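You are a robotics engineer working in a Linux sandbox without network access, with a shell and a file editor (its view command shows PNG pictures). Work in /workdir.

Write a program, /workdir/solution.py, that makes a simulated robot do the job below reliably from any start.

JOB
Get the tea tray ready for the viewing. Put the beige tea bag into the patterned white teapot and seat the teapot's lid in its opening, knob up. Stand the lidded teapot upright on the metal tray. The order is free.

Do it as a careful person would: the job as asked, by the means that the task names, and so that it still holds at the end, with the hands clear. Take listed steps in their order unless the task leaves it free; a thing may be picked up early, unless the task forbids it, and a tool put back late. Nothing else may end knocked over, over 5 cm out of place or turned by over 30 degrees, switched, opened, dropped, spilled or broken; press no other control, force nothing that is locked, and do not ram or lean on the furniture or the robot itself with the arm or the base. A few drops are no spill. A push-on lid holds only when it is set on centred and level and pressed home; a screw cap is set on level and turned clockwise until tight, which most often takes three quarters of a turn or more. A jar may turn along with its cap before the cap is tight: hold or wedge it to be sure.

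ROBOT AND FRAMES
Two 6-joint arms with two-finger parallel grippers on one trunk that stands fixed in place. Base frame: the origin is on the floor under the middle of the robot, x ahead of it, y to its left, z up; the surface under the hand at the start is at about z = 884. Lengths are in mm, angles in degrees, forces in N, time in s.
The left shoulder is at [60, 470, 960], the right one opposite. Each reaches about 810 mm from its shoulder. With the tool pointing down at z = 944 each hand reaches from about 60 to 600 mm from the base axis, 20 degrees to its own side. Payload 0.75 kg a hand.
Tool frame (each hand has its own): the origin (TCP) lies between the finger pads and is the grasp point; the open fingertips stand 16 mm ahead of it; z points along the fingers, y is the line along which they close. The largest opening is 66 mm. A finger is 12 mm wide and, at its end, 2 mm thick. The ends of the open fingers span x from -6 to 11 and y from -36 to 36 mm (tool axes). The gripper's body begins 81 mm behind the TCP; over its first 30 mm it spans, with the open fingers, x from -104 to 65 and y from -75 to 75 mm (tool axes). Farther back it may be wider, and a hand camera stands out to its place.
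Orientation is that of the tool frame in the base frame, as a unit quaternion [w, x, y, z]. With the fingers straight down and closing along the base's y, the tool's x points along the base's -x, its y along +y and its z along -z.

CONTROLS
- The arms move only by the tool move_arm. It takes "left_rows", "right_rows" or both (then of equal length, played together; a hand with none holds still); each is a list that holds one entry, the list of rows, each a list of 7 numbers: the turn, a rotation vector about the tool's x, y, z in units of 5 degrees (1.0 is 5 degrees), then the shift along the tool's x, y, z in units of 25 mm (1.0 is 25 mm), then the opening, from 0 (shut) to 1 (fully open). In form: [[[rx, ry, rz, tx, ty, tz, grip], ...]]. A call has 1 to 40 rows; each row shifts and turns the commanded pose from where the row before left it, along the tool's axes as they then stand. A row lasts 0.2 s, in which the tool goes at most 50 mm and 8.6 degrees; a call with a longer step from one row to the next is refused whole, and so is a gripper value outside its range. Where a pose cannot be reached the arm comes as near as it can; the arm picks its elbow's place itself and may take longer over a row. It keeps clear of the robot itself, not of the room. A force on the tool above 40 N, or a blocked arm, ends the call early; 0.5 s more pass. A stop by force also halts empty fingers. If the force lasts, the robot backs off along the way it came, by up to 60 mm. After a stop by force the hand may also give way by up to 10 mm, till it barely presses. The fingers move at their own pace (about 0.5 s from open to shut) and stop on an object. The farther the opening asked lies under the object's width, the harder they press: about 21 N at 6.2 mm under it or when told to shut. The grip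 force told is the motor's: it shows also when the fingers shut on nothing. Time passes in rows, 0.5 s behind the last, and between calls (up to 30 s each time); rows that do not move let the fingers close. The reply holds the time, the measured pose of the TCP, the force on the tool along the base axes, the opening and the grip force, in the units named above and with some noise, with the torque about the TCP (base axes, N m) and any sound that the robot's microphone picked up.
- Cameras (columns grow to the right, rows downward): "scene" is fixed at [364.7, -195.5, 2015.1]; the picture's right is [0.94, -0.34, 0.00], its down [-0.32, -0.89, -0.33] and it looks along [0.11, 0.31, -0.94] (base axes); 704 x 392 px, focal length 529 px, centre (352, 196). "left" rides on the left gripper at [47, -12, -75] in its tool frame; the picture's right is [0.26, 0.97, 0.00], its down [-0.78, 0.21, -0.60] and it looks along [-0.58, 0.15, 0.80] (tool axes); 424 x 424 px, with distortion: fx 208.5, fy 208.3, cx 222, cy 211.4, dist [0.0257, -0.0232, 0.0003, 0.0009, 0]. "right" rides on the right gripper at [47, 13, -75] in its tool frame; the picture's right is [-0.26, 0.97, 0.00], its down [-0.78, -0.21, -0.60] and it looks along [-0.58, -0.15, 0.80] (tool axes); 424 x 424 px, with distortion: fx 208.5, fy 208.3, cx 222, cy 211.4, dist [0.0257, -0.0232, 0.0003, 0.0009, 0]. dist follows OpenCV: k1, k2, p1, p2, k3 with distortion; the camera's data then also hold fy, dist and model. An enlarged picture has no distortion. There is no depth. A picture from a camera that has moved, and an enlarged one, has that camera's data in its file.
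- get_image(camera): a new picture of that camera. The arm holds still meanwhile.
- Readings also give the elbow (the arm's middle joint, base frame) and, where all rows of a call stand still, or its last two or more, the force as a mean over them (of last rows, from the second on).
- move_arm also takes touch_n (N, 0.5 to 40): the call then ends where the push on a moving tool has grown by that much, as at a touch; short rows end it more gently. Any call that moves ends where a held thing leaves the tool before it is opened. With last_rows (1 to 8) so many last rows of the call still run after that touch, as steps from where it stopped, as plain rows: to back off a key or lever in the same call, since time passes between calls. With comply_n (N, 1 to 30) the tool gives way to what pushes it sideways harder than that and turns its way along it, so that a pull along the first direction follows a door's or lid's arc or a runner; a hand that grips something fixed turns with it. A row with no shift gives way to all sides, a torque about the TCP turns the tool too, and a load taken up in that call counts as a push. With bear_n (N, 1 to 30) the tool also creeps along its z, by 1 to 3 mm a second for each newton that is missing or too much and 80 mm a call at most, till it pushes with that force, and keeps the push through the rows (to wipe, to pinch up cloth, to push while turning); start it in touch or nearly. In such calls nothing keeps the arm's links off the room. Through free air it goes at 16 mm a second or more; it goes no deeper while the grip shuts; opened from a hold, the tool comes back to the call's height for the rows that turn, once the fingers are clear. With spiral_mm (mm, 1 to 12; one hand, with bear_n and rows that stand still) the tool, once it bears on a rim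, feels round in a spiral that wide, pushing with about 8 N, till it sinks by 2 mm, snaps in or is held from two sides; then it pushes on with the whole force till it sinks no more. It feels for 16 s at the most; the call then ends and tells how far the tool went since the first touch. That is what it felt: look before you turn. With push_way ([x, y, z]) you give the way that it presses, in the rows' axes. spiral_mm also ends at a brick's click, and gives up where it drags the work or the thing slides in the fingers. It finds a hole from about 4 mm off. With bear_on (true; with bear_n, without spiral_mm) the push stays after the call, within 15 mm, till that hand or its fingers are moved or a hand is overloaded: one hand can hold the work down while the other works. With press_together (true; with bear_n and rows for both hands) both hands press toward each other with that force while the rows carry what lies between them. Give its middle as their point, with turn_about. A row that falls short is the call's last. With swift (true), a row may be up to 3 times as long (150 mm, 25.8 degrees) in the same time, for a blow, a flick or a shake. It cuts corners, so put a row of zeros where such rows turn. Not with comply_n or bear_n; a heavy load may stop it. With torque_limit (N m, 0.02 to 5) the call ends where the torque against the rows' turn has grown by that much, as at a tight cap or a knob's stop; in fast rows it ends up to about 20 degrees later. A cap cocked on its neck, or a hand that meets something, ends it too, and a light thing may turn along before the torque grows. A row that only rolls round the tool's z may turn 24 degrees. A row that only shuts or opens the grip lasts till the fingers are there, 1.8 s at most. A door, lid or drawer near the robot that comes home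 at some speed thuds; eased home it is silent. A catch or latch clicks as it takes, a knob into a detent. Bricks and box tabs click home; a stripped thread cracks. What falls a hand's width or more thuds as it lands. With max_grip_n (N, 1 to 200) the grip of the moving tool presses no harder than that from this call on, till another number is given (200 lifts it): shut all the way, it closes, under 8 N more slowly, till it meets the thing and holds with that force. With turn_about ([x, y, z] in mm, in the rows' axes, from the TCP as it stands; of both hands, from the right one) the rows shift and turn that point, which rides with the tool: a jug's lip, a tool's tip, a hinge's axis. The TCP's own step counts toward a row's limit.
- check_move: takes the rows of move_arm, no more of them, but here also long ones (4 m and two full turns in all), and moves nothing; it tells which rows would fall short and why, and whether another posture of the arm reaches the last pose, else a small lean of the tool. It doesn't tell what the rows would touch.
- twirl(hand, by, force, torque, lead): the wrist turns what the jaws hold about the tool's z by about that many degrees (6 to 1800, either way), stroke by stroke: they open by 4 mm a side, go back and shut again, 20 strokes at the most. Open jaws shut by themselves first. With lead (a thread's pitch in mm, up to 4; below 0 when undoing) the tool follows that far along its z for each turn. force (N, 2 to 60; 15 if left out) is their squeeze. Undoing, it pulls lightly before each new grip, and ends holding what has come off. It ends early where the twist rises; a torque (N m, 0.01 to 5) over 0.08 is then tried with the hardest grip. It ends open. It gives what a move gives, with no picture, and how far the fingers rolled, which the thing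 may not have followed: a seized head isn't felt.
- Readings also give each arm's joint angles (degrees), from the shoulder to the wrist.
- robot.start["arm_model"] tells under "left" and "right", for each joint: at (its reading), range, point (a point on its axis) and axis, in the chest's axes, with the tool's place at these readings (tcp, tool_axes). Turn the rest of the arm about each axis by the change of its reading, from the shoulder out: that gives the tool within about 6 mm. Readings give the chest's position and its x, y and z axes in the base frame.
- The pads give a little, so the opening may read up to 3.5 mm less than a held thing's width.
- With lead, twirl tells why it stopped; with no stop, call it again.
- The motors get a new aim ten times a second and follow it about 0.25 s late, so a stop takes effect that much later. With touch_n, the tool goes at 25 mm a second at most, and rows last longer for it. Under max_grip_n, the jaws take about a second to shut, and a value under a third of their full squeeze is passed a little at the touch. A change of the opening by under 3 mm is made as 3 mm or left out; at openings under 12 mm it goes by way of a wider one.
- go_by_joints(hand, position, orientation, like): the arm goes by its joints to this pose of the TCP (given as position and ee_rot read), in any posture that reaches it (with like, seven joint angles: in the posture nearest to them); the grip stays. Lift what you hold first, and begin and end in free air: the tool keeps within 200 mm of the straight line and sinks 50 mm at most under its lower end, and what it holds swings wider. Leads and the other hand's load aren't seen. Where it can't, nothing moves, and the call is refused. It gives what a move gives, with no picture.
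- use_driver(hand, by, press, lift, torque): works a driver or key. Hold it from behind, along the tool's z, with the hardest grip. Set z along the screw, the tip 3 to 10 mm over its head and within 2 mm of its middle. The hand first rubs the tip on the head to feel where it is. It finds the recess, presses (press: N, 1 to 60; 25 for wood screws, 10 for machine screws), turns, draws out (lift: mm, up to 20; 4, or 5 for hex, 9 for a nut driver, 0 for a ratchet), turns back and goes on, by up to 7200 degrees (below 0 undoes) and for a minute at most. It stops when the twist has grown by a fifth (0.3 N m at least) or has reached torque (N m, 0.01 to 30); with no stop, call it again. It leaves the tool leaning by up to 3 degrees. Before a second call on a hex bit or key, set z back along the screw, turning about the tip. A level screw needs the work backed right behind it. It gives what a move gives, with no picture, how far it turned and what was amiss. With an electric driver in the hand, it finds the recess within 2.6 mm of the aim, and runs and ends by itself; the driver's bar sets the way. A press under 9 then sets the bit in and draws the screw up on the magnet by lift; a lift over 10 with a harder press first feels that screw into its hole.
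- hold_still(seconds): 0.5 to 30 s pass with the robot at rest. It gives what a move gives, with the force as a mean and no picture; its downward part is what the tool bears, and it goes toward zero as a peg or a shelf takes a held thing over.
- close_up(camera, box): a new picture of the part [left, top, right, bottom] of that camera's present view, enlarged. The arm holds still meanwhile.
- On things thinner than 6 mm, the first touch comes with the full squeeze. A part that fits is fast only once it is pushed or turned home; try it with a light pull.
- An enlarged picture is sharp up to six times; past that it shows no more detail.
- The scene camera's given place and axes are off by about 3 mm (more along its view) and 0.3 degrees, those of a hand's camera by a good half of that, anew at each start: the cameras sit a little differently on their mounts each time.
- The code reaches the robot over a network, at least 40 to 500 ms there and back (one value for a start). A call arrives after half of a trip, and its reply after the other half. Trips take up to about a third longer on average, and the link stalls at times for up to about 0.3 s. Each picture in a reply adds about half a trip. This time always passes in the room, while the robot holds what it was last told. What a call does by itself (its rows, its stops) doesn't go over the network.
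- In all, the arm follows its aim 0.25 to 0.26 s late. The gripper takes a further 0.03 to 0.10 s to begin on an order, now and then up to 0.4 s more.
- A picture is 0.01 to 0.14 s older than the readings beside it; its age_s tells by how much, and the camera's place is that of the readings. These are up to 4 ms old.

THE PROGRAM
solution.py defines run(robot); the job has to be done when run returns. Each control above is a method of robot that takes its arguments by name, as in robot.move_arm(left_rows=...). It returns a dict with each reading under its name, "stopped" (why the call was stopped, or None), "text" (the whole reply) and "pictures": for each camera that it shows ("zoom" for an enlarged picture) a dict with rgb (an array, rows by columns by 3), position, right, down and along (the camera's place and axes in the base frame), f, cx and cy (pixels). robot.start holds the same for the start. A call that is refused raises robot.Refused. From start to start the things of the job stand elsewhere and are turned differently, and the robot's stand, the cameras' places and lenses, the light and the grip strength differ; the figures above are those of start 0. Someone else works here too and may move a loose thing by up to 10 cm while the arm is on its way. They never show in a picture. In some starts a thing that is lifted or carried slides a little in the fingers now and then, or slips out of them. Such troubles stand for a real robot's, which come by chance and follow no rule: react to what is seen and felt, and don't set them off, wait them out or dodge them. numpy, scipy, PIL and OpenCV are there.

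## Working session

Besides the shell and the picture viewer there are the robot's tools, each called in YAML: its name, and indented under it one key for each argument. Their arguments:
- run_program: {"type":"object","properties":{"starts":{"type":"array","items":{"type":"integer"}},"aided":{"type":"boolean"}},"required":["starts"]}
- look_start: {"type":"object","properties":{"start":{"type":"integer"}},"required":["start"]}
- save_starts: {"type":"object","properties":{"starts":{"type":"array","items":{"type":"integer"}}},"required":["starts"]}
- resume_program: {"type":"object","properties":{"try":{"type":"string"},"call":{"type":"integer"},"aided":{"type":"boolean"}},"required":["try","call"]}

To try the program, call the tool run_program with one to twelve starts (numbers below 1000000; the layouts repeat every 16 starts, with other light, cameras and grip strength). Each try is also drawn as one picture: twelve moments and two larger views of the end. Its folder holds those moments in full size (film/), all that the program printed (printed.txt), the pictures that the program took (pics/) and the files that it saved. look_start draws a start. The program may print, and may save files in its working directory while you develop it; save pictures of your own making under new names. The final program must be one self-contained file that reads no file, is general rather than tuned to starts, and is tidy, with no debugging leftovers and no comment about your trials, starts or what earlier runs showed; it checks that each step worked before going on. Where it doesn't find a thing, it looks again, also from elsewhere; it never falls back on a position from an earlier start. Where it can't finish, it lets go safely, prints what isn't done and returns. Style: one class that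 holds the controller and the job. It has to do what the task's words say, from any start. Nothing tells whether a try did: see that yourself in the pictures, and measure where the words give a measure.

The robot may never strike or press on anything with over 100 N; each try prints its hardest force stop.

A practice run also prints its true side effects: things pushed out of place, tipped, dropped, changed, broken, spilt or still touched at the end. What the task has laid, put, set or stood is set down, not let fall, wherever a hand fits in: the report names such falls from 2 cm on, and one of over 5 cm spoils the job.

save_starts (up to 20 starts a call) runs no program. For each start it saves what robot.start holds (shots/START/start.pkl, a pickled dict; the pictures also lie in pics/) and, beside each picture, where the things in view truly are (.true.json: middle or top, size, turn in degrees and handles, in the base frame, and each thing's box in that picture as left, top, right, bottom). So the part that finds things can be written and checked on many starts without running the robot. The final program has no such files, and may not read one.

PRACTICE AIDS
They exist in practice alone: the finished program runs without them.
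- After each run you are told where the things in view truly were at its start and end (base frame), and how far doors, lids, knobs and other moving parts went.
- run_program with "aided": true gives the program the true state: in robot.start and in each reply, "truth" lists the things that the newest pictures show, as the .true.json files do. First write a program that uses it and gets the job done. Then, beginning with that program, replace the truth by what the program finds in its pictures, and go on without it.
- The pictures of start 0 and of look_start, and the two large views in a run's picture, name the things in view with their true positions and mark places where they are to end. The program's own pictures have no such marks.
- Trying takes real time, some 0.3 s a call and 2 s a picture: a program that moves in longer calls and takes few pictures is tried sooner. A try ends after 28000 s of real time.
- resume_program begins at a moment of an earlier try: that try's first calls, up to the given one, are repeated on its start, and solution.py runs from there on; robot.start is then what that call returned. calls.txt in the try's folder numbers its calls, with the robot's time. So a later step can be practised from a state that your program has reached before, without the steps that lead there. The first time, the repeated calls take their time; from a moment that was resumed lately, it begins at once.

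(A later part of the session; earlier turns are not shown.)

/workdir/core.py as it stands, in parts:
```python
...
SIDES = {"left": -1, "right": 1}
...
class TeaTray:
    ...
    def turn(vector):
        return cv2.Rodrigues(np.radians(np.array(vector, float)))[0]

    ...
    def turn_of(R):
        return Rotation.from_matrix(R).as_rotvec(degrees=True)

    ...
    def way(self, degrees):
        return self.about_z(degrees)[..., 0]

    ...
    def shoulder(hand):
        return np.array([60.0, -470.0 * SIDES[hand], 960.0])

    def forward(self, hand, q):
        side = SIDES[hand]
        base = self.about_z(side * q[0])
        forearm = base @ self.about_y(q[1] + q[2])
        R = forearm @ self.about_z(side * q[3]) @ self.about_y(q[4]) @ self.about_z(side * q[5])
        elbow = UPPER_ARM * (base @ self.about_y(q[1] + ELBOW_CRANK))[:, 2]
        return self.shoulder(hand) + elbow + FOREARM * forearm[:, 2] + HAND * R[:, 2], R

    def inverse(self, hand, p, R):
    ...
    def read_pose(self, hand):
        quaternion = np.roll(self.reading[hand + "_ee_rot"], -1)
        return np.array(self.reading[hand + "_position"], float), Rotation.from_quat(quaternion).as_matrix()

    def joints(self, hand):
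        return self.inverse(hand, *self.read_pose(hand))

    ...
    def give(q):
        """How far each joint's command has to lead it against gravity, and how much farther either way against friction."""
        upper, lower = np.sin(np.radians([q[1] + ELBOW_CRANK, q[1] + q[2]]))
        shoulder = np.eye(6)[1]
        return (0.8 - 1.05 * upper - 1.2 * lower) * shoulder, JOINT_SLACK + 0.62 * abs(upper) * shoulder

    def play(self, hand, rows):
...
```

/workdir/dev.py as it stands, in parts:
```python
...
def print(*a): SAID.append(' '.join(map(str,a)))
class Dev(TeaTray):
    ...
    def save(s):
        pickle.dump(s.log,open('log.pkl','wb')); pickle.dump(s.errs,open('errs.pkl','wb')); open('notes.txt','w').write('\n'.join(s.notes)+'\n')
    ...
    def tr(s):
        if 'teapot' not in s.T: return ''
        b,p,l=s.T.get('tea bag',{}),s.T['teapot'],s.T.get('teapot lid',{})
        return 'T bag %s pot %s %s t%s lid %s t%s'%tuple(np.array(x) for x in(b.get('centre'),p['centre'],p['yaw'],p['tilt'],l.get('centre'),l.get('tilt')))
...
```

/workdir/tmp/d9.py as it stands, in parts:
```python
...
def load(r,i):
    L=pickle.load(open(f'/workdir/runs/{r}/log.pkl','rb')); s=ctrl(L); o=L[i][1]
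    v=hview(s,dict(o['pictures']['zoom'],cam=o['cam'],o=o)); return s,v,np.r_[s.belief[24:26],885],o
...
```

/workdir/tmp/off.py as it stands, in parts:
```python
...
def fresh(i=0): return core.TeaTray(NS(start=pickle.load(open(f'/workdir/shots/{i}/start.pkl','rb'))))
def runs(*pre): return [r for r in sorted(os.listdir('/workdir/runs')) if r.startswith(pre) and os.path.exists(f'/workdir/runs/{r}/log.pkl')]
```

View /workdir/tmp/v.png

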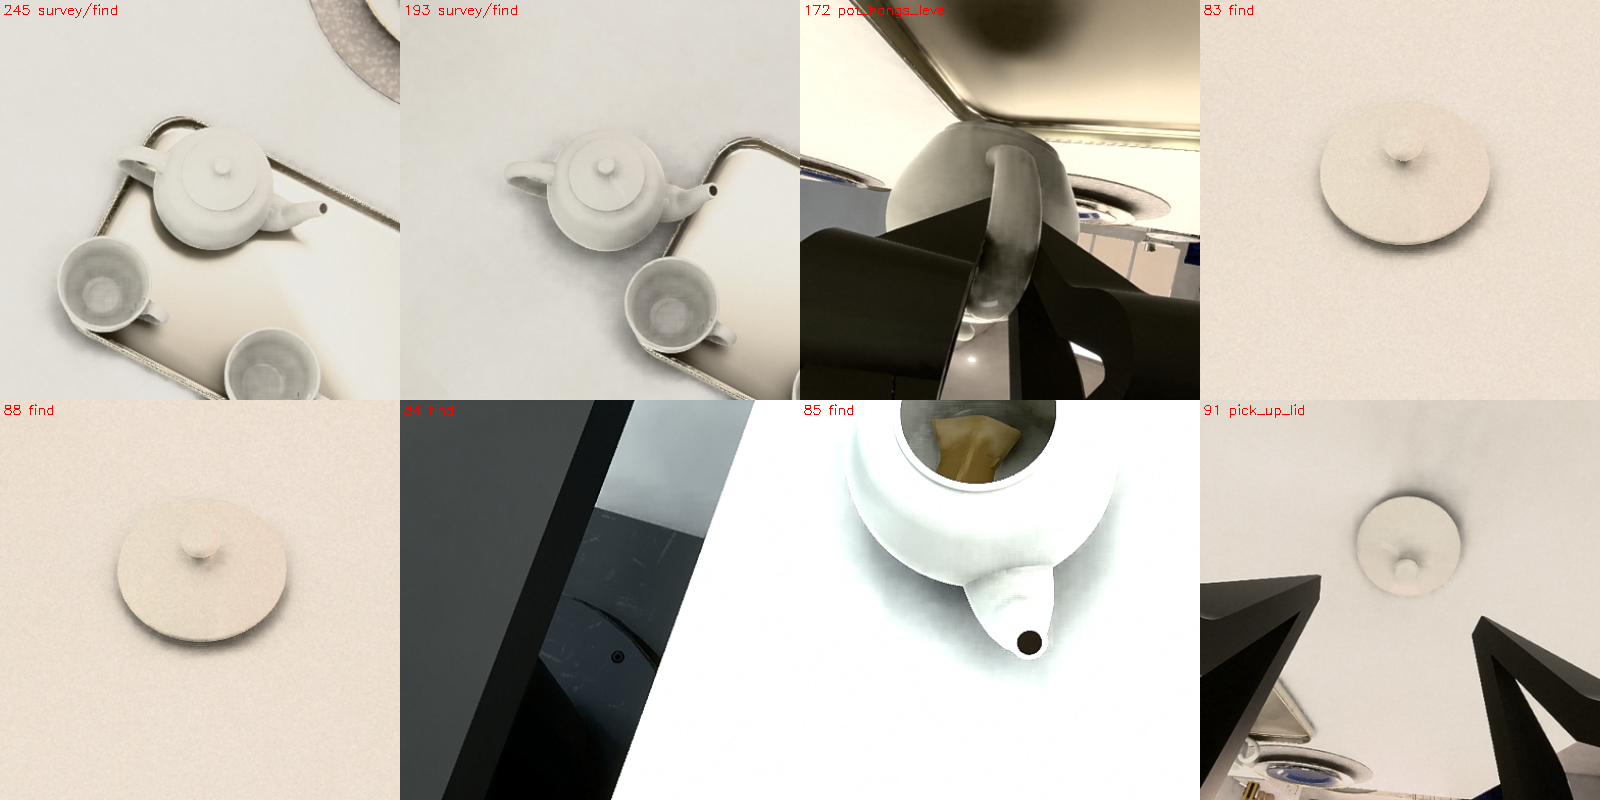

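```bash
cd /workdir/tmp && cat > f2.py <<'EOF'
from off import *
s=fresh(0)
def jac(h,q):
    p,R=s.forward(h,q); J=np.zeros((6,6))
    for i in range(6):
        d=np.zeros(6); d[i]=.01; p2,R2=s.forward(h,q+d)
        J[:3,i]=(p2-p)/1000/np.radians(.01); J[3:,i]=s.turn_of(R2@R.T)/.01
    return J
if __name__=='__main__':
  rows=[]
  for r in runs('020','021','022'):
    L=pickle.load(open(f'/workdir/runs/{r}/log.pkl','rb')); s.reading=dict(L[0][1]); 
    for i,(k,o) in enumerate(L):
        if k!='move': continue
        q0={h:s.joints(h) for h in SIDES}; s.reading.update(o)
        for h in SIDES:
            if h+'_rows' in o['args']:
                q=s.joints(h); tau=jac(h,q).T@np.r_[o[h+'_force'],o[h+'_ft_torque']]
                rows.append(np.r_[q,q-q0[h],tau,bool(o['stopped']),o[h+'_grip_width'],int(r[:3]),int(r.split('start')[1]),i])
  A=np.array(rows); np.save('fric.npy',A); ok=A[:,18]==0
  for j in range(6):
    for lo,hi in((-99,-3),(-3,-.5),(.5,3),(3,99)):
        m=ok&(A[:,6+j]>lo)&(A[:,6+j]<hi); print(j,lo,hi,m.sum(),np.percentile(A[m,12+j],[5,25,50,75,95]).round(2))
EOF
python3 f2.py
```

```text
0 -99 -3 235 [-1.72  0.04  0.26  1.14  2.42]
0 -3 -0.5 165 [-2.14 -0.51  0.09  0.48  1.95]
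0 0.5 3 151 [-2.93 -0.53 -0.26  0.32  2.33]
0 3 99 268 [-2.74 -0.57 -0.26  0.03  1.87]
1 -99 -3 399 [-0.57 -0.05  0.68  2.72  4.76]
1 -3 -0.5 350 [-1.8  -0.62  2.08  4.14  7.47]
1 0.5 3 394 [-3.45 -2.48 -0.44  2.21  3.33]
1 3 99 435 [-3.11 -1.06  1.24  2.37  3.5 ]
2 -99 -3 676 [2.09 3.47 5.32 6.33 7.19]
2 -3 -0.5 243 [1.81 2.93 3.92 5.35 6.95]
2 0.5 3 364 [-6.38 -5.04 -3.25 -2.03  0.71]
2 3 99 677 [-6.71 -4.88 -3.62 -2.52 -1.61]
3 -99 -3 206 [-0.97 -0.43 -0.04  0.24  0.8 ]
3 -3 -0.5 376 [-0.77 -0.27 -0.07  0.07  0.58]
3 0.5 3 493 [-0.61 -0.03  0.08  0.23  0.55]
3 3 99 213 [-1.29 -0.22  0.05  0.26  1.13]
4 -99 -3 691 [-5.12 -2.47 -0.42  1.08  4.79]
4 -3 -0.5 361 [-4.68 -3.4  -1.14 -0.05  3.36]
4 0.5 3 193 [-4.08 -0.5   1.54  3.24  4.98]
4 3 99 720 [-3.24 -1.39  0.55  3.73  5.17]
5 -99 -3 352 [-0.1  -0.06 -0.01  0.03  0.08]
5 -3 -0.5 452 [-0.12 -0.07 -0.03  0.01  0.07]
5 0.5 3 354 [-0.08 -0.03  0.01  0.05  0.08]
5 3 99 347 [-0.09 -0.04  0.01  0.04  0.09]
```

```bash
cd /workdir/tmp && cat > f3.py <<'EOF'
from f2 import *
rows=[]
for r in runs('020','021','022'):
    L=pickle.load(open(f'/workdir/runs/{r}/log.pkl','rb')); s.reading=dict(L[0][1]); 
    for i,(k,o) in enumerate(L):
        if k!='move': continue
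        q0={h:s.joints(h) for h in SIDES}; s.reading.update(o)
        for h in SIDES:
            if h+'_rows' in o['args']:
                q=s.joints(h); rows.append(NS(h=h,q=q,dq=q-q0[h],J=jac(h,q),F=np.array(o[h+'_force']),M=np.array(o[h+'_ft_torque']),stop=bool(o['stopped']),r=r,i=i,w=o[h+'_grip_width'],tag=o['tag']))
pickle.dump(rows,open('fric.pkl','wb'))
# regress F on pinv(Jv^T) tau_sign and on inv(J^T) tau_sign
G=[d for d in rows if not d.stop and d.w>20 and (np.abs(d.dq[1:3])>2).all()]
print(len(G))
for name,f in dict(pinv=lambda J:np.linalg.pinv(J[:3].T),full=lambda J:np.linalg.inv(J.T)[:3],three=lambda J:np.c_[np.linalg.inv(J[:3,:3].T),np.zeros((3,3))]).items():
    X=np.vstack([f(d.J)*np.clip(d.dq/2,-1,1) for d in G]); y=np.concatenate([d.F for d in G])
    c=np.linalg.lstsq(X,y,rcond=None)[0]; print(name,c.round(2),'rms',np.std(y-X@c).round(2),np.std(y).round(2))
EOF
python3 f3.py
```

```text
626
pinv [-0.3  -2.39 -5.24 -0.65  0.03  0.  ] rms 4.45 9.92
full [-0.27 -1.5  -1.14  0.54  0.44  0.63] rms 5.65 9.92
three [-0.21 -1.64 -2.86  0.    0.    0.  ] rms 4.2 9.92
```

```bash
cd /workdir/tmp && cat > f4.py <<'EOF'
from f2 import *
rows=pickle.load(open('fric.pkl','rb'))
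G=[d for d in rows if not d.stop and d.w>20 and (abs(d.dq[2])>3)]
def wj(d,back):
    p,R=s.forward(d.h,d.q); r=-back*R[:,2]/1000
    return d.J[:3]+np.cross(d.J[3:].T,r).T
for back in (-50,0,50,100,150,200):
    t=np.array([(wj(d,back).T@d.F)[2]*-np.sign(d.dq[2]) for d in G]); q2=np.array([d.q[2] for d in G])
    print(back,np.percentile(t,[5,25,50,75,95]).round(2),'cv %.2f'%(t.std()/t.mean()),[np.median(t[(q2>a)&(q2<a+20)]).round(2) for a in(40,60,80,100,120)])
F=np.array([np.linalg.norm(d.F) for d in G]); q4=np.array([d.q[4] for d in G])
for a in range(35,130,10):
    print(a,[(int((m:=(q2>a)&(q2<=a+10)&(q4>b)&(q4<=b+25)).sum()),round(np.median(F[m])) if m.any() else 0,round(F[m].max()) if m.any() else 0) for b in(10,35,60,85,110)])
print([(d.r[:3]+d.r[9:],d.i,d.q[[1,2,4]].round().astype(int).tolist()) for k,d in enumerate(rows) if d.stop and not rows[k-1].stop])
EOF
python3 f4.py
```

```text
-50 [2.35 3.42 4.78 7.3  8.72] cv 0.42 [np.float64(7.72), np.float64(6.36), np.float64(4.1), np.float64(3.09), np.float64(2.75)]
0 [2.26 3.09 4.16 6.19 7.34] cv 0.39 [np.float64(6.45), np.float64(5.39), np.float64(3.54), np.float64(2.86), np.float64(2.56)]
50 [2.02 2.8  3.56 5.09 5.96] cv 0.36 [np.float64(5.19), np.float64(4.51), np.float64(2.99), np.float64(2.69), np.float64(2.39)]
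100 [1.77 2.43 3.03 4.   4.63] cv 0.32 [np.float64(4.0), np.float64(3.58), np.float64(2.52), np.float64(2.47), np.float64(2.29)]
150 [1.39 2.04 2.5  2.95 3.38] cv 0.28 [np.float64(2.86), np.float64(2.74), np.float64(2.08), np.float64(2.31), np.float64(2.2)]
200 [0.85 1.34 1.81 2.12 2.62] cv 0.34 [np.float64(1.76), np.float64(1.94), np.float64(1.47), np.float64(2.11), np.float64(2.06)]
35 [(0, 0, 0), (1, 32, 32), (2, 30, 32), (4, 27, 30), (1, 30, 30)]
45 [(0, 0, 0), (47, 13, 33), (67, 25, 31), (94, 27, 31), (5, 28, 32)]
55 [(0, 0, 0), (48, 23, 30), (69, 24, 31), (111, 24, 31), (0, 0, 0)]
65 [(1, 18, 18), (39, 18, 26), (18, 9, 20), (68, 21, 27), (0, 0, 0)]
75 [(1, 18, 18), (33, 17, 23), (9, 7, 16), (54, 16, 22), (0, 0, 0)]
85 [(14, 11, 19), (7, 17, 18), (10, 8, 19), (58, 14, 18), (117, 15, 17)]
95 [(21, 9, 19), (7, 7, 9), (11, 8, 10), (9, 7, 13), (0, 0, 0)]
105 [(9, 16, 17), (5, 9, 12), (8, 8, 14), (1, 15, 15), (0, 0, 0)]
115 [(1, 16, 16), (14, 10, 16), (25, 8, 14), (0, 0, 0), (0, 0, 0)]
125 [(1, 7, 7), (14, 8, 13), (3, 8, 8), (0, 0, 0), (0, 0, 0)]
[('0206', 209, [47, 42, 53]), ('0206', 212, [46, 42, 54]), ('0206', 215, [46, 42, 53]), ('02112', 118, [42, 50, 72]), ('0222', 173, [45, 53, 26]), ('0222', 177, [45, 54, 26])]
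```

```bash
cd /workdir/tmp && ls ../runs/022_start2/film; python3 - <<'EOF'
from off import *
L=pickle.load(open('/workdir/runs/022_start2/log.pkl','rb'))
for i in (172,176): 
    print([ (t['name'],t['centre']) for t in L[i][1].get('truth',[]) if 'cup' in t['name']])
for i in range(165,190):
    if L[i][0]=='move': print(i,L[i][1]['t'],[ (t['name'],t['centre']) for t in L[i][1].get('truth',[]) or [] if 'cup' in t['name']],L[i][1].get('sound'), L[i][1]['text'][-100:] if i in(173,) else '')
EOF
```

```text
00_0s.png
01_22s.png
02_47s.png
03_65s.png
04_93s.png
05_110s.png
06_140s.png
07_169s.png
08_218s.png
09_257s.png
10_320s.png
11_371s.png
[('teacup', [603.0, 177.0, 920.0]), ('teacup', [613.0, 352.0, 920.0])]
[('teacup', [603.0, 177.0, 920.0]), ('teacup', [613.0, 352.0, 920.0])]
165 245.6 [('teacup', [603.0, 177.0, 920.0]), ('teacup', [613.0, 352.0, 920.0])] None 
167 247.7 [('teacup', [603.0, 177.0, 920.0]), ('teacup', [613.0, 352.0, 920.0])] None 
169 250.0 [('teacup', [603.0, 177.0, 920.0]), ('teacup', [613.0, 352.0, 920.0])] None 
171 252.3 [('teacup', [603.0, 177.0, 920.0]), ('teacup', [613.0, 352.0, 920.0])] None 
173 254.7 [('teacup', [603.0, 177.0, 920.0]), ('teacup', [613.0, 352.0, 920.0])] None its limit at 40 N (the readings are from after the stop); the commanded pose is now the measured one
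174 256.0 [('teacup', [603.0, 177.0, 920.0]), ('teacup', [613.0, 352.0, 920.0])] None 
175 257.1 [('teacup', [603.0, 177.0, 920.0]), ('teacup', [613.0, 352.0, 920.0])] None 
177 258.6 [('teacup', [603.0, 177.0, 920.0]), ('teacup', [613.0, 352.0, 920.0])] None 
178 259.9 [('teacup', [603.0, 177.0, 920.0]), ('teacup', [613.0, 352.0, 920.0])] None 
179 261.4 [('teacup', [604.0, 177.0, 920.0]), ('teacup', [614.0, 351.0, 920.0])] None 
180 263.0 [('teacup', [607.0, 178.0, 920.0]), ('teacup', [614.0, 351.0, 920.0])] None 
181 264.5 [('teacup', [608.0, 193.0, 920.0]), ('teacup', [614.0, 351.0, 920.0])] None 
182 265.9 [('teacup', [608.0, 192.0, 920.0]), ('teacup', [614.0, 351.0, 920.0])] None 
183 267.6 [('teacup', [608.0, 192.0, 920.0]), ('teacup', [614.0, 351.0, 920.0])] None 
184 269.1 [('teacup', [608.0, 192.0, 920.0]), ('teacup', [614.0, 351.0, 920.0])] None 
185 270.5 [('teacup', [608.0, 192.0, 920.0]), ('teacup', [614.0, 351.0, 920.0])] None 
186 272.0 [('teacup', [608.0, 192.0, 920.0]), ('teacup', [614.0, 351.0, 920.0])] None 
187 273.7 [('teacup', [608.0, 192.0, 920.0]), ('teacup', [614.0, 351.0, 920.0])] None 
188 275.2 [('teacup', [608.0, 192.0, 920.0]), ('teacup', [614.0, 351.0, 920.0])] None 
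189 276.8 [('teacup', [608.0, 192.0, 920.0]), ('teacup', [614.0, 351.0, 920.0])] None 
```

View /workdir/runs/022_start2/film.png

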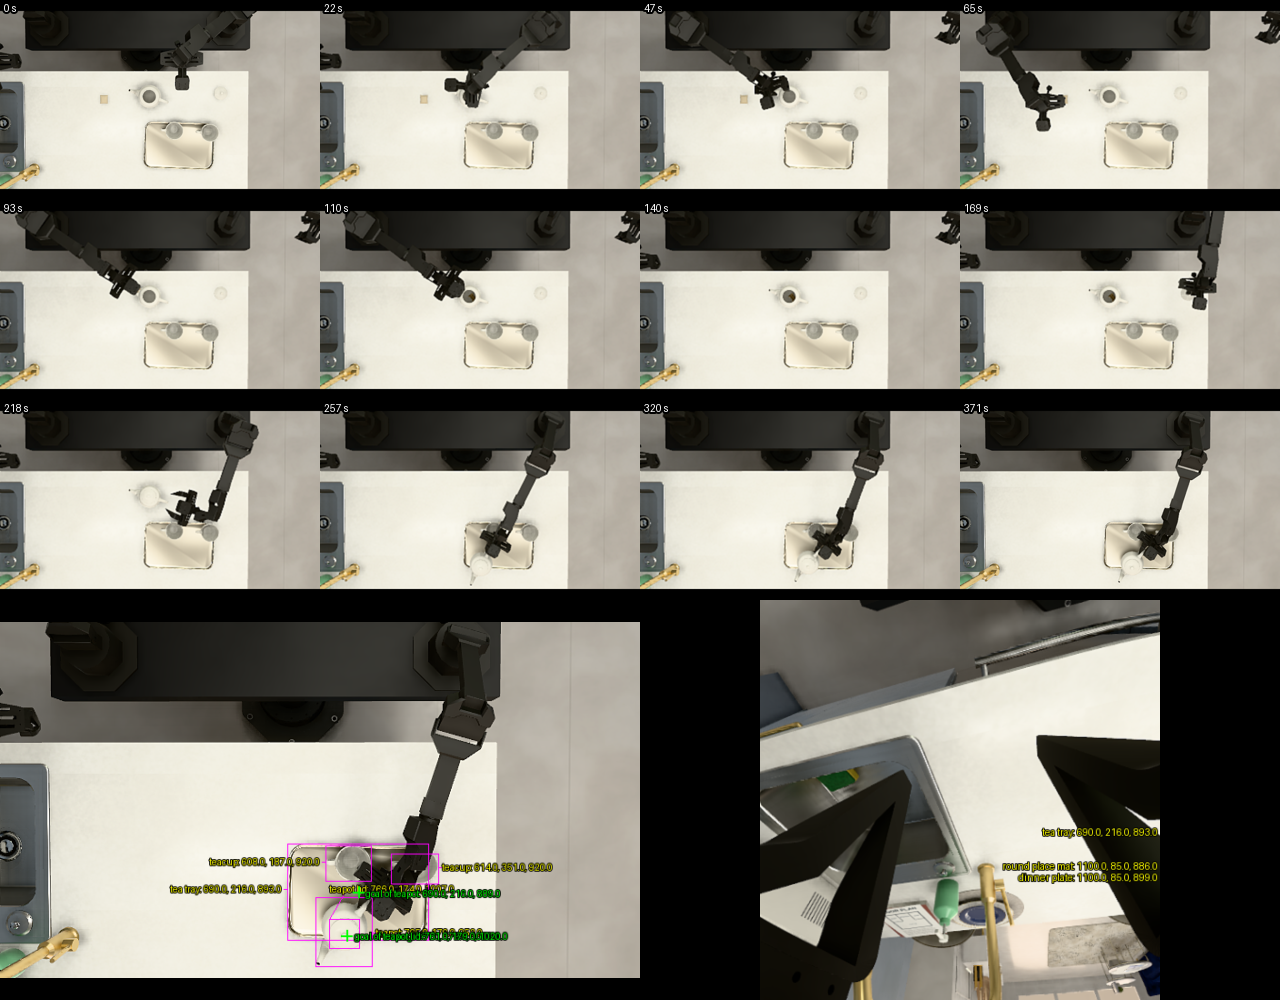

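```bash
cd /workdir/tmp && sed -n '170,176p' ../runs/022_start2/calls.txt | cut -c1-150; python3 - <<'EOF'
from off import *
L=pickle.load(open('/workdir/runs/022_start2/log.pkl','rb'))
rows=np.array(L[173][1]['args']['left_rows'][0]); print(rows.round(2))
open('/workdir/solution.py','w').write(f'''
import numpy as np
ROWS=np.array({rows.round(4).tolist()})
def run(robot):
    n=3
    for row in list(ROWS)+[ROWS[-1]]*4:
        r=np.r_[row[:6]/n,row[6]]
        o=robot.move_arm(left_rows=[[r.tolist()]*n])
        print(np.round(o['left_position']),np.round(o['left_force']),o['stopped'] and 'STOP')
''')
EOF
```

```text
170 250.2 s close_up
171 252.3 s move_arm
172 252.5 s close_up
173 254.7 s move_arm
174 256.0 s move_arm
175 257.1 s move_arm
176 257.3 s close_up
[[-0.06  0.02  0.01 -0.03  0.36  0.08  0.  ]
 [-0.02  0.   -0.01 -0.02  0.37  0.05  0.  ]
 [ 0.    0.03  0.    0.06  0.33 -0.04  0.  ]
 [-0.   -0.43  0.02 -0.76  0.33 -0.67  0.  ]
 [ 0.07  0.01  0.06  0.08  0.29 -0.09  0.  ]]
```

resume_program:
  try: "022_start2"
  call: 172

```text
start 2: the program ran to its end; ended at 265 s after 9 calls; force stops 1, the hardest at 40 N; side effects: teapot is still touched; picture: runs/023_start2/film.png
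truly, at the start (base frame, mm): tea bag middle [450.0, -170.0, 890.0]; teapot middle [434.0, 64.0, 932.0], turned 72.0 degrees; teapot lid middle [419.0, 431.0, 901.0], turned -39.0 degrees; tea tray top [689.0, 216.0, 889.0], turned -92.0 degrees; teacup middle [603.0, 177.0, 920.0], turned -92.0 degrees; teacup middle [613.0, 352.0, 920.0], turned -92.0 degrees
truly, at the end (base frame, mm): tea bag middle [751.0, 148.0, 907.0]; teapot middle [765.0, 134.0, 938.0], turned 148.0 degrees; teapot lid middle [766.0, 132.0, 994.0], turned -2.0 degrees; tea tray middle [690.0, 216.0, 893.0], turned -92.0 degrees; teacup middle [605.0, 176.0, 920.0], turned -92.0 degrees; teacup middle [614.0, 351.0, 920.0], turned -92.0 degrees; top island drawer middle [536.0, 300.0, 743.0], slid to 0.0 (shut 0.0, open 424.0); side plate middle [1100.0, 85.0, 903.0], turned 90.0 degrees; dinner plate middle [1100.0, 85.0, 899.0], turned 90.0 degrees; round place mat middle [1100.0, 85.0, 886.0], turned 90.0 degrees
truly, parts that move: top island drawer slides from 0 (shut) to 424 (open) mm: 0 at the start, 0 to 0 on the way, 0 at the end; dishwasher door turns from 0 (shut) to 88 (open) degrees: -0 at the start, -0 to -0 on the way, -0 at the end
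[693. 123. 988.] [-26.  14.  -6.] None
[697. 130. 988.] [-26.  12.  -5.] None
[702. 139. 987.] [ 8. -5.  2.] None
[703. 146. 978.] [ 34. -18.  -3.] None
[702. 150. 971.] [-14.   7.  -4.] STOP
[702. 154. 964.] [13. -7. -0.] None
[704. 161. 959.] [13. -7. -2.] None
[704. 163. 957.] [ 25. -12.   0.] None
[702. 169. 950.] [ 24. -13.  -2.] None
```

```bash
cd /workdir && cat > exp3.py <<'EOF'

np.set_printoptions(precision=1,suppress=True)
def run(robot):
    s=TeaTray.__new__(TeaTray); s.robot=robot; s.reading=dict(robot.start); s.opening={'left':0.0}; s.aim={}
    s.reading.update(robot.hold_still(seconds=.5)); h='left'
    q0=s.joints(h); aim=q0+[0,-.5,-.5,0,0,0]; a0=aim.copy()
    def step(d):
        nonlocal aim
        p,R=s.forward(h,aim); aim=aim+[0,*d,0,0,0]; p2,R2=s.forward(h,aim)
        st=s.play(h,[np.r_[s.turn_of(R.T@R2)/5,R.T@(p2-p)/25]])
        F=np.array(s.reading['left_force'])
        print((aim-a0)[1:3],(s.joints(h)-q0)[1:3],'%.0f %.0f'%(F@s.way(-30),F[2]),'z%.0f'%s.reading['left_position'][2],st and 'STOP' or '')
    for _ in range(8): step((-.5,0))
    step((1.2,0))
    for _ in range(5): step((0,.4))
    step((0,-.5))
    for _ in range(4): step((-.5,0))
    for _ in range(4): step((-.25,.5))
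EOF
cat core.py exp3.py > solution.py
```

```text
(no output)
```

resume_program:
  try: "022_start2"
  call: 172

```text
start 2: the program ran to its end; ended at 277 s after 24 calls; force stops 1, the hardest at 40 N; side effects: teapot is still touched; picture: runs/024_start2/film.png
truly, at the start (base frame, mm): tea bag middle [450.0, -170.0, 890.0]; teapot middle [434.0, 64.0, 932.0], turned 72.0 degrees; teapot lid middle [419.0, 431.0, 901.0], turned -39.0 degrees; tea tray top [689.0, 216.0, 889.0], turned -92.0 degrees; teacup middle [603.0, 177.0, 920.0], turned -92.0 degrees; teacup middle [613.0, 352.0, 920.0], turned -92.0 degrees
truly, at the end (base frame, mm): teapot middle [744.0, 90.0, 959.0], turned 151.0 degrees; teapot lid middle [745.0, 89.0, 1015.0], turned 1.0 degrees; teacup middle [603.0, 177.0, 920.0], turned -92.0 degrees; tea tray middle [689.0, 216.0, 893.0], turned -92.0 degrees; teacup middle [613.0, 352.0, 920.0], turned -92.0 degrees; side plate middle [1100.0, 85.0, 903.0], turned 90.0 degrees; dinner plate middle [1100.0, 85.0, 899.0], turned 90.0 degrees; round place mat middle [1100.0, 85.0, 886.0], turned 90.0 degrees
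[-0.5  0. ] [ 0.  -0.1] -20 -5 z988 
[-1.  0.] [ 0.1 -0.4] -13 -7 z989 
[-1.5  0. ] [ 0.  -0.4] 6 -4 z989 
[-2.  0.] [ 0.1 -0.5] 15 -4 z989 
[-2.5  0. ] [ 0.  -0.7] 3 -10 z990 
[-3.  0.] [-0.1 -0.6] 9 -9 z991 
[-3.5  0. ] [-0.1 -0.6] 13 -12 z992 
[-4.  0.] [-0.1 -0.8] 23 -8 z992 
[-2.8  0. ] [-0.1 -0.6] 25 -6 z993 
[-2.8  0.4] [-0.2 -0.1] 32 -2 z990 
[-2.8  0.8] [-0.3  0.1] 20 -6 z989 
[-2.8  1.2] [-0.2  0.6] 32 -3 z985 
[-2.8  1.6] [-0.3  0.9] 19 -6 z984 
[-2.8  2. ] [-0.3  1.5] 29 -3 z979 
[-2.8  1.5] [-0.3  1.2] 16 -6 z981 
[-3.3  1.5] [-0.4  1.1] 4 -11 z982 
[-3.8  1.5] [-0.5  1.2] 25 -8 z983 
[-4.3  1.5] [-0.5  1. ] 30 -8 z984 
[-4.8  1.5] [-0.5  0.9] 12 -14 z985 
[-5.  2.] [-0.5  0.7] -10 -2 z985 STOP
[-5.3  2.5] [-0.5  1.3] 11 2 z980 
[-5.5  3. ] [-0.5  1.6] 9 -0 z978 
[-5.8  3.5] [-0.4  2.1] 15 0 z972
```

```bash
cd /workdir/tmp && cat > g1.py <<'EOF'
from off import *
s=fresh(0)
def track(r):
    L=pickle.load(open(f'/workdir/runs/{r}/log.pkl','rb')); s.reading=dict(L[0][1]); cmd={h:s.read_pose(h) for h in SIDES}; out=[]
    for i,(k,o) in enumerate(L):
        if k!='move': continue
        q0={h:s.joints(h) for h in SIDES}; s.reading.update(o)
        for h in SIDES:
            if h+'_rows' in o['args']:
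                p,R=cmd[h]; tr=[s.inverse(h,p,R)]
                for row in o['args'][h+'_rows'][0]:
                    p=p+R@np.array(row[3:6])*25; R=R@s.turn(np.array(row[:3])*5); tr.append(s.inverse(h,p,R))
                cmd[h]=s.read_pose(h) if o['stopped'] else (p,R)
                q=s.joints(h); T=o['T'].get('teapot',{}).get('centre',[0,0,0])
                out.append(NS(r=r,i=i,h=h,q=q,dq=q-q0[h],aim=s.inverse(h,*cmd[h]),tr=np.array(tr),stop=bool(o['stopped']),tag=o['tag'],w=o[h+'_grip_width'],potz=T[2],F=np.array(o[h+'_force']),p=s.read_pose(h)[0]))
    return out
if __name__=='__main__':
  for d in track(sys.argv[1]):
    if int(sys.argv[2])<=d.i<=int(sys.argv[3]):
        sag,most=s.give(d.q); print(d.i,d.h[0],d.tag[-12:],d.q[1:3].round(1),'dq',d.dq[1:3].round(1),'aim-q',(d.aim-d.q)[1:3].round(2),'model %.2f +-%.2f'%(sag[1],most[1]),'w%.0f'%d.w,'STOP'*d.stop)
EOF
python3 g1.py 022_start2 92 173
```

```text
96 l pick_up_lid [-19.5 108.5] dq [-0.3 19.4] aim-q [-0.56 -0.15] model -0.25 +-0.83 w66 
97 l pick_up_lid [-17.  124.8] dq [ 2.6 16.4] aim-q [0.93 0.04] model -0.24 +-0.80 w66 
99 l pick_up_lid [-10.9 126.8] dq [6. 2.] aim-q [0.84 0.11] model -0.29 +-0.74 w66 
101 l pick_up_lid [-10.9 127.1] dq [0.1 0.3] aim-q [ 0.76 -0.15] model -0.28 +-0.74 w36 
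102 l pick_up_lid [ -5.4 127.1] dq [ 5.4 -0. ] aim-q [ 0.79 -0.69] model -0.33 +-0.80 w36 
103 l pick_up_lid [ -5.4 126.9] dq [ 0.  -0.2] aim-q [-0.85 -0.63] model -0.33 +-0.80 w36 
104 l pick_up_lid [ -5.5 126.9] dq [-0.1  0. ] aim-q [-1.    0.05] model -0.33 +-0.80 w36 
105 l pick_up_lid [ -5.8 127.4] dq [-0.2  0.6] aim-q [-0.93 -0.24] model -0.32 +-0.80 w36 
106 l pick_up_lid [ -5.8 127.5] dq [-0.  0.] aim-q [ 0.03 -1.22] model -0.32 +-0.80 w36 
107 l pick_up_lid [ -5.7 126.4] dq [ 0.1 -1.1] aim-q [ 0.64 -0.7 ] model -0.33 +-0.80 w36 
108 l pick_up_lid [ -5.6 126.2] dq [ 0.1 -0.2] aim-q [ 0.5  -0.52] model -0.34 +-0.80 w14 
109 l pick_up_lid [ -7.6 123.8] dq [-2.  -2.4] aim-q [-0.87 -1.01] model -0.34 +-0.78 w14 
110 l  [-12.9 109.2] dq [ -5.3 -14.6] aim-q [-1.04 -1.01] model -0.36 +-0.76 w14 
111 l  [22. 64.] dq [ 34.9 -45.3] aim-q [ 0.85 -0.7 ] model -0.97 +-1.08 w14 
113 l  [24.  62.4] dq [ 2.1 -1.6] aim-q [ 0.54 -0.24] model -1.01 +-1.10 w14 
115 l  [25.2 61.4] dq [ 1.2 -1. ] aim-q [ 0.48 -0.27] model -1.02 +-1.11 w14 
116 l  [25.3 63.4] dq [0. 2.] aim-q [-1.83  0.46] model -1.03 +-1.11 w14 
117 l  [25.1 63.8] dq [-0.2  0.4] aim-q [-2.12  0.76] model -1.02 +-1.11 w14 
118 l  [24.5 64.3] dq [-0.6  0.6] aim-q [-1.86  0.46] model -1.01 +-1.10 w14 
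119 l  [24.5 64.4] dq [-0.  0.] aim-q [ 0.4  -0.56] model -1.01 +-1.10 w14 
120 l  [24.7 63.7] dq [ 0.2 -0.6] aim-q [ 0.49 -0.27] model -1.02 +-1.10 w14 
121 l  [24.8 63.9] dq [0.2 0.1] aim-q [0.42 0.55] model -1.02 +-1.11 w14 
122 l  [24.9 65. ] dq [0.  1.1] aim-q [-0.66  0.41] model -1.02 +-1.11 w14 
123 l  [24.9 65.6] dq [0.  0.6] aim-q [-1.86  0.59] model -1.02 +-1.11 w14 
124 l  [24.7 66.4] dq [-0.2  0.8] aim-q [-1.77  0.35] model -1.02 +-1.10 w14 
126 l  [24.5 66.7] dq [-0.2  0.4] aim-q [-1.59 -0.03] model -1.01 +-1.10 w36 
127 l  [20.8 64.7] dq [-3.7 -2. ] aim-q [-1.61 -0.73] model -0.95 +-1.07 w36 
128 l  [20.7 64.6] dq [-0.1 -0.1] aim-q [-1.53 -0.59] model -0.95 +-1.07 w66 
129 l d_sits_level [21.3 57.5] dq [ 0.6 -7.1] aim-q [ 0.6  -0.49] model -0.94 +-1.07 w66 
130 l d_sits_level [25.8 49.6] dq [ 4.5 -7.9] aim-q [ 0.68 -0.42] model -1.00 +-1.11 w66 
131 l d_sits_level [24.5 59.6] dq [-1.4 10.1] aim-q [-1.86  0.61] model -1.01 +-1.10 w66 
133 l d_sits_level [25.8 49.6] dq [  1.3 -10. ] aim-q [ 0.74 -0.62] model -1.00 +-1.11 w66 
134 l d_sits_level [26.9 50.1] dq [1.1 0.5] aim-q [0.09 1.02] model -1.02 +-1.12 w66 
135 l d_sits_level [25.3 59.1] dq [-1.6  9. ] aim-q [-1.68 -0.15] model -1.02 +-1.11 w66 
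137 l  [26.9 50.2] dq [ 1.5 -8.9] aim-q [ 0.48 -0.4 ] model -1.02 +-1.12 w66 
138 l  [-18.2  88.3] dq [-45.1  38.1] aim-q [-1.87  0.03] model -0.20 +-0.81 w66 
141 l _hold_of_pot [23.7 69. ] dq [ 41.9 -19.3] aim-q [ 1.13 -1.1 ] model -1.00 +-1.10 w66 
142 l _hold_of_pot [27.3 77.7] dq [3.6 8.7] aim-q [0.49 0.11] model -1.01 +-1.13 w66 
145 l _hold_of_pot [30.9 81.8] dq [3.6 4. ] aim-q [ 0.69 -0.  ] model -1.01 +-1.16 w66 
146 l _hold_of_pot [31.  81.7] dq [ 0.2 -0.1] aim-q [0.54 0.12] model -1.01 +-1.16 w44 
148 l _hold_of_pot [33.4 82.4] dq [2.4 0.8] aim-q [0.54 0.5 ] model -1.02 +-1.18 w44 
149 l _hold_of_pot [33.3 83.3] dq [-0.1  0.9] aim-q [-1.74  0.21] model -1.01 +-1.18 w44 
150 l _hold_of_pot [32.6 83.1] dq [-0.7 -0.2] aim-q [-1.73 -0.55] model -1.01 +-1.17 w44 
151 l _hold_of_pot [32.5 82.8] dq [-0.  -0.3] aim-q [ 0.12 -0.63] model -1.01 +-1.17 w44 
152 l _hold_of_pot [32.6 82.6] dq [ 0.1 -0.2] aim-q [ 0.06 -0.41] model -1.01 +-1.17 w7 
154 l  [30.1 79.1] dq [-2.5 -3.5] aim-q [-2.59 -0.26] model -1.03 +-1.15 w7 
155 l  [29.1 79.5] dq [-1.   0.5] aim-q [-2.43  0.25] model -1.02 +-1.14 w7 
157 l  [22.6 90.5] dq [-6.4 10.9] aim-q [-2.38  0.26] model -0.89 +-1.09 w7 
159 l  [19.9 94.4] dq [-2.7  3.9] aim-q [ 0.03 -0.73] model -0.84 +-1.06 w7 
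161 l  [26.  84.6] dq [ 6.1 -9.8] aim-q [ 0.07 -0.9 ] model -0.96 +-1.12 w7 
163 l  [33.1 72.4] dq [  7.1 -12.2] aim-q [ 0.13 -0.91] model -1.09 +-1.17 w7 
165 l  [37.1 65.7] dq [ 4.  -6.7] aim-q [ 0.07 -1.06] model -1.16 +-1.20 w7 
167 l  [41.2 58.2] dq [ 4.1 -7.5] aim-q [-0.28 -0.39] model -1.22 +-1.23 w7 
169 l  [43.5 53.8] dq [ 2.3 -4.4] aim-q [-0.24 -0.44] model -1.25 +-1.25 w7 
171 l  [44.5 52.3] dq [ 0.9 -1.5] aim-q [-0.19 -0.83] model -1.26 +-1.25 w7 
173 l  [45.5 53. ] dq [1.  0.6] aim-q [0. 0.] model -1.27 +-1.26 w7 STOP
```

```bash
cd /workdir/tmp && cat > g2.py <<'EOF'
from g1 import *
D=[d for r in runs('016','018','019','020','021','022') for d in track(r)]
pickle.dump(D,open('track.pkl','wb'))
for d in D:
    if d.q[1]>33 and (d.aim-d.q)[1]<-1.9 and not d.stop:
        wrist=d.p[:2]-s.shoulder(d.h)[:2]
        print(d.r[:3]+d.r[9:],d.i,d.h[0],d.q[[1,2,4]].round(1),'dq',d.dq[1:3].round(1),'aim-q',(d.aim-d.q)[1:3].round(2),'r%.0f'%np.linalg.norm(wrist),'w%.0f'%d.w,'pot' if d.w<10.5 and d.w>4 else '','F%.0f'%np.linalg.norm(d.F))
EOF
python3 g2.py > o.txt; wc -l o.txt; grep pot o.txt | sort -t[ -k2,2n | tail -22; grep -v pot o.txt | sort -t[ -k2,2n | tail -14
```

```text
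327 o.txt
0206 220 r [46.4 46.5 48. ] dq [-0.1  0.4] aim-q [-2.23  0.79] r684 w7 pot F33
0206 221 r [46.4 46.9 47.6] dq [-0.   0.3] aim-q [-2.18  0.74] r684 w7 pot F33
0206 222 r [46.4 47.2 47.1] dq [0.  0.3] aim-q [-2.14  0.7 ] r685 w7 pot F36
0206 223 r [46.4 47.4 46.8] dq [-0.   0.2] aim-q [-2.07  0.83] r685 w7 pot F36
0206 224 r [46.4 47.3 46.8] dq [ 0. -0.] aim-q [-2.04  1.15] r685 w7 pot F33
0206 208 r [46.5 41.2 53.5] dq [-0.   1.5] aim-q [-3.7   1.84] r684 w7 pot F28
0227 224 l [47.5 46.1 47.9] dq [-0.   0.1] aim-q [-2.46  0.13] r696 w7 pot F11
01912 335 r [50.  42.3 60.9] dq [-0.2  0.5] aim-q [-1.96 -0.82] r666 w7 pot F32
01912 334 r [50.2 41.8 61.5] dq [-0.2  0.5] aim-q [-2.17 -0.66] r665 w7 pot F33
01912 332 r [50.4 41.2 62. ] dq [-0.2  0.4] aim-q [-2.35 -0.83] r665 w7 pot F34
01912 333 r [50.4 41.3 62. ] dq [0. 0.] aim-q [-2.35 -0.51] r665 w7 pot F34
01912 331 r [50.6 40.8 62.4] dq [-0.3  5.8] aim-q [-2.5  -0.81] r665 w7 pot F36
01912 329 r [50.9 35.  67.1] dq [-0.2  1.1] aim-q [-2.89  0.11] r665 w7 pot F29
01912 327 r [51.  36.2 66.8] dq [-0.7 -1.3] aim-q [-2.86 -2.42] r663 w7 pot F12
01912 328 r [51.1 33.9 67.9] dq [ 0.1 -2.3] aim-q [-2.98 -1.04] r665 w7 pot F35
01912 326 r [51.7 37.5 66. ] dq [ 0.  -3.2] aim-q [-2.8  -1.55] r662 w7 pot F11
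01912 375 r [54.8 28.2 70.2] dq [-0.5  5.2] aim-q [-2.87 -1.73] r671 w7 pot F40
01912 372 r [55.2 26.  71.7] dq [-0. -0.] aim-q [-2.91 -0.48] r671 w7 pot F12
01912 373 r [55.2 26.1 71.2] dq [-0.   0.1] aim-q [-3.12 -1.3 ] r672 w7 pot F37
01912 374 r [55.3 23.  73.3] dq [ 0.1 -3.1] aim-q [-3.38  0.92] r671 w7 pot F20
01912 463 r [62.2 13.3 76.2] dq [ 0.6 -5.3] aim-q [-2.06 -1.34] r679 w7 pot F5
01912 464 r [65.  13.  74.9] dq [ 2.8 -0.3] aim-q [-2.74 -1.03] r683 w7 pot F8
0220 51 l [44.2 53.8 62.7] dq [-0.1 -0.5] aim-q [-2.09 -0.28] r617 w56  F8
0220 52 l [44.2 53.6 62.8] dq [-0.  -0.2] aim-q [-2.05 -0.07] r618 w0  F4
0220 46 l [44.3 53.7 63. ] dq [-0.1  0.3] aim-q [-2.39  0.28] r616 w56  F29
0220 49 l [44.3 54.  62.5] dq [-0.   0.2] aim-q [-2.15  0.75] r617 w56  F22
0220 50 l [44.3 54.3 62.1] dq [-0.1  0.4] aim-q [-1.98  0.62] r617 w56  F27
0220 48 l [44.4 53.7 62.7] dq [ 0.1 -0.2] aim-q [-2.26  0.76] r617 w56  F30
0186 506 r [44.7 51.4 43.6] dq [-0.  -0.4] aim-q [-2.95  0.86] r682 w36  F9
02212 44 l [44.8 50.4 60.4] dq [-0.3 -0. ] aim-q [-2.97  1.54] r636 w56  F33
02212 43 l [45.1 50.4 60.4] dq [-0.2  0.3] aim-q [-2.81  1.24] r636 w56  F36
01912 281 r [45.2 52.5 56.7] dq [-0.1  0.3] aim-q [-2.4  -0.25] r649 w44  F29
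01912 280 r [45.3 52.2 57.8] dq [-0. -0.] aim-q [-2.15 -0.19] r647 w44  F4
02212 42 l [45.3 50.1 61.1] dq [ 0.1 -0.3] aim-q [-2.32  0.95] r635 w56  F11
01912 363 r [46.  45.1 64.4] dq [-0.3  0.3] aim-q [-2.54  0.08] r648 w44  F31
01912 362 r [46.3 44.7 64.6] dq [-2.2 16.6] aim-q [-2.83  0.41] r648 w66  F33
```

```bash
cd /workdir/tmp && cat > g3.py <<'EOF'
from g1 import *
D=pickle.load(open('track.pkl','rb'))
rows=[]
for k,d in enumerate(D):
    pot=4<d.w<10.5 and d.potz>935
    want=d.tr[-1,1]-d.tr[:,1].max()
    q=d.q-d.dq; p,R=s.forward(d.h,q); r=np.linalg.norm((p-s.shoulder(d.h))[:2]); 
    if want<-2.8 and abs(d.tr[0,1]-d.tr[:,1].max())<.3 and q[1]>32 and (pot or q[1]>41):
        w=np.linalg.norm((p-200*R[:,2]-s.shoulder(d.h))[:2])
        rows.append((pot,w+.35*r,'%s %d %s q %s wrist %.0f r %.0f want %.1f dq %s aim-q %.1f %s'%(d.r[:3]+d.r[9:],d.i,'POT' if pot else '   ',q[1:3].round(),w,r,want,d.dq[1:3].round(1),(d.aim-d.q)[1],'STOP'*d.stop)))
for x in [x for x in sorted(rows) if not x[0]][-14:]+[x for x in sorted(rows) if x[0] and not x[2].startswith('0222 1') and not x[2].startswith('0222 2')][-34:]: print(x[2])
EOF
python3 g3.py
```

```text
01912 305     q [45. 50.] wrist 554 r 657 want -9.9 dq [-6.5  8.6] aim-q -2.3 
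01912 362     q [49. 28.] wrist 556 r 650 want -4.5 dq [-2.2 16.6] aim-q -2.8 
01912 405     q [53. 19.] wrist 560 r 654 want -8.9 dq [-3.2 18.1] aim-q -0.7 
0186 507     q [45. 51.] wrist 552 r 682 want -11.4 dq [-11.1  11.1] aim-q -3.3 
0182 277     q [45. 44.] wrist 554 r 674 want -11.7 dq [-10.3  11.6] aim-q -2.5 
0206 230     q [46. 49.] wrist 555 r 685 want -11.5 dq [-11.2  11.1] aim-q -1.6 
0182 275     q [47. 41.] wrist 559 r 679 want -3.1 dq [-1.4  2.3] aim-q -1.4 
01912 349     q [49. 46.] wrist 564 r 666 want -10.2 dq [-7.9  8.2] aim-q -2.7 
01912 449     q [57. 16.] wrist 570 r 663 want -5.5 dq [-2.7 17.3] aim-q -0.1 
0227 237     q [49. 52.] wrist 560 r 697 want -13.8 dq [-11.7  15.4] aim-q -1.9 
01912 392     q [53. 36.] wrist 576 r 674 want -10.3 dq [-10.2  11.9] aim-q -1.1 
01912 436     q [55. 29.] wrist 580 r 680 want -13.0 dq [-12.1  14. ] aim-q 0.0 
01912 489     q [57. 30.] wrist 584 r 685 want -18.1 dq [-10.1  15.2] aim-q 0.2 
01912 461     q [64. 16.] wrist 591 r 690 want -3.4 dq [-0.4 -1.1] aim-q -0.7 
02112 164 POT q [34. 67.] wrist 512 r 626 want -15.1 dq [-15.8  26.1] aim-q -2.0 
02112 258 POT q [36. 71.] wrist 512 r 626 want -4.2 dq [-1.2 -5.2] aim-q -2.6 
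01812 163 POT q [33. 65.] wrist 510 r 634 want -29.3 dq [-29.8  45.7] aim-q -1.6 
02112 346 POT q [34. 67.] wrist 513 r 627 want -14.1 dq [-14.7  24.4] aim-q -1.9 
02112 438 POT q [35. 69.] wrist 513 r 629 want -18.1 dq [-15.9  26.9] aim-q -2.2 
02112 261 POT q [34. 66.] wrist 514 r 626 want -15.3 dq [-15.6  25.3] aim-q -2.2 
0186 487 POT q [33. 65.] wrist 510 r 637 want -7.6 dq [-8.2 13.7] aim-q -3.7 
02112 433 POT q [38. 73.] wrist 513 r 631 want -5.4 dq [-2.5 -3.1] aim-q -2.6 
02112 343 POT q [37. 71.] wrist 514 r 629 want -4.8 dq [-1.6 -4.3] aim-q -2.7 
02010 144 POT q [35. 69.] wrist 512 r 638 want -3.9 dq [-0.6 -3.1] aim-q -3.7 
0186 485 POT q [35. 69.] wrist 513 r 639 want -4.0 dq [-0.6 -3.7] aim-q -4.1 
0206 202 POT q [35. 69.] wrist 513 r 639 want -3.5 dq [-0.1 -5. ] aim-q -3.7 
0206 204 POT q [33. 63.] wrist 513 r 640 want -4.5 dq [-4.5  7.3] aim-q -4.1 
02112 390 POT q [36. 66.] wrist 519 r 631 want -15.9 dq [-16.3  27. ] aim-q -2.1 
02212 231 POT q [38. 65.] wrist 523 r 619 want -4.1 dq [-1.1 -5. ] aim-q -3.7 
02212 234 POT q [36. 60.] wrist 523 r 619 want -6.3 dq [-6.6 11.3] aim-q -3.5 
02112 116 POT q [36. 59.] wrist 524 r 620 want -15.0 dq [-15.   25.2] aim-q -2.6 
02112 112 POT q [38. 64.] wrist 525 r 620 want -4.0 dq [-0.7 -6. ] aim-q -3.4 
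02112 386 POT q [39. 69.] wrist 520 r 633 want -5.0 dq [-1.7 -4.1] aim-q -2.5 
0191 387 POT q [39. 63.] wrist 528 r 615 want -3.3 dq [-0.2 -2.6] aim-q -4.0 
02112 302 POT q [41. 53.] wrist 542 r 615 want -25.2 dq [-23.6  41.8] aim-q -2.2 
02112 119 POT q [42. 50.] wrist 545 r 611 want -22.6 dq [-20.2  32.4] aim-q -2.4 
0191 437 POT q [41. 57.] wrist 541 r 629 want -3.2 dq [-0.  -3.4] aim-q -4.5 
01912 234 POT q [42. 58.] wrist 540 r 635 want -3.0 dq [-0.1 -3.2] aim-q -3.2 
02112 217 POT q [43. 51.] wrist 546 r 619 want -25.2 dq [-23.1  41.9] aim-q -2.0 
02112 263 POT q [43. 50.] wrist 547 r 618 want -25.7 dq [-24.7  42.6] aim-q -0.5 
02112 166 POT q [43. 50.] wrist 548 r 619 want -25.9 dq [-24.5  43.4] aim-q -2.2 
02112 348 POT q [44. 49.] wrist 550 r 621 want -25.6 dq [-23.2  41.5] aim-q -2.0 
02112 392 POT q [45. 48.] wrist 555 r 622 want -26.6 dq [-25.5  45.1] aim-q -1.7 
02112 118 POT q [46. 40.] wrist 556 r 618 want -26.6 dq [-3.8 10.3] aim-q 0.0 STOP
02112 440 POT q [47. 47.] wrist 560 r 626 want -29.6 dq [-27.8  49.6] aim-q -2.3 
01912 378 POT q [55. 23.] wrist 574 r 672 want -3.1 dq [-1.3 10.3] aim-q 0.0 STOP
01912 417 POT q [60. 20.] wrist 584 r 673 want -3.7 dq [-0.6 -4.4] aim-q -0.8 
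01912 465 POT q [65. 13.] wrist 591 r 683 want -3.1 dq [-4.2  1.5] aim-q -1.6 
```

```bash
cd /workdir && python3 - <<'EOF'
s=open('exp3.py').read()
i=s.index('    for _ in range(8)')
s=s[:i]+'''    for _ in range(11): step((-1,0))
    for _ in range(4): step((1,0))
'''
s=s.replace("st and 'STOP' or '')","st and 'STOP' or '',np.array(s.reading['left_joint angles'])[[1,2,3]] if 'left_joint angles' in s.reading else '')")
open('exp3.py','w').write(s)
EOF
cat core.py exp3.py > solution.py
```

```text
(no output)
```

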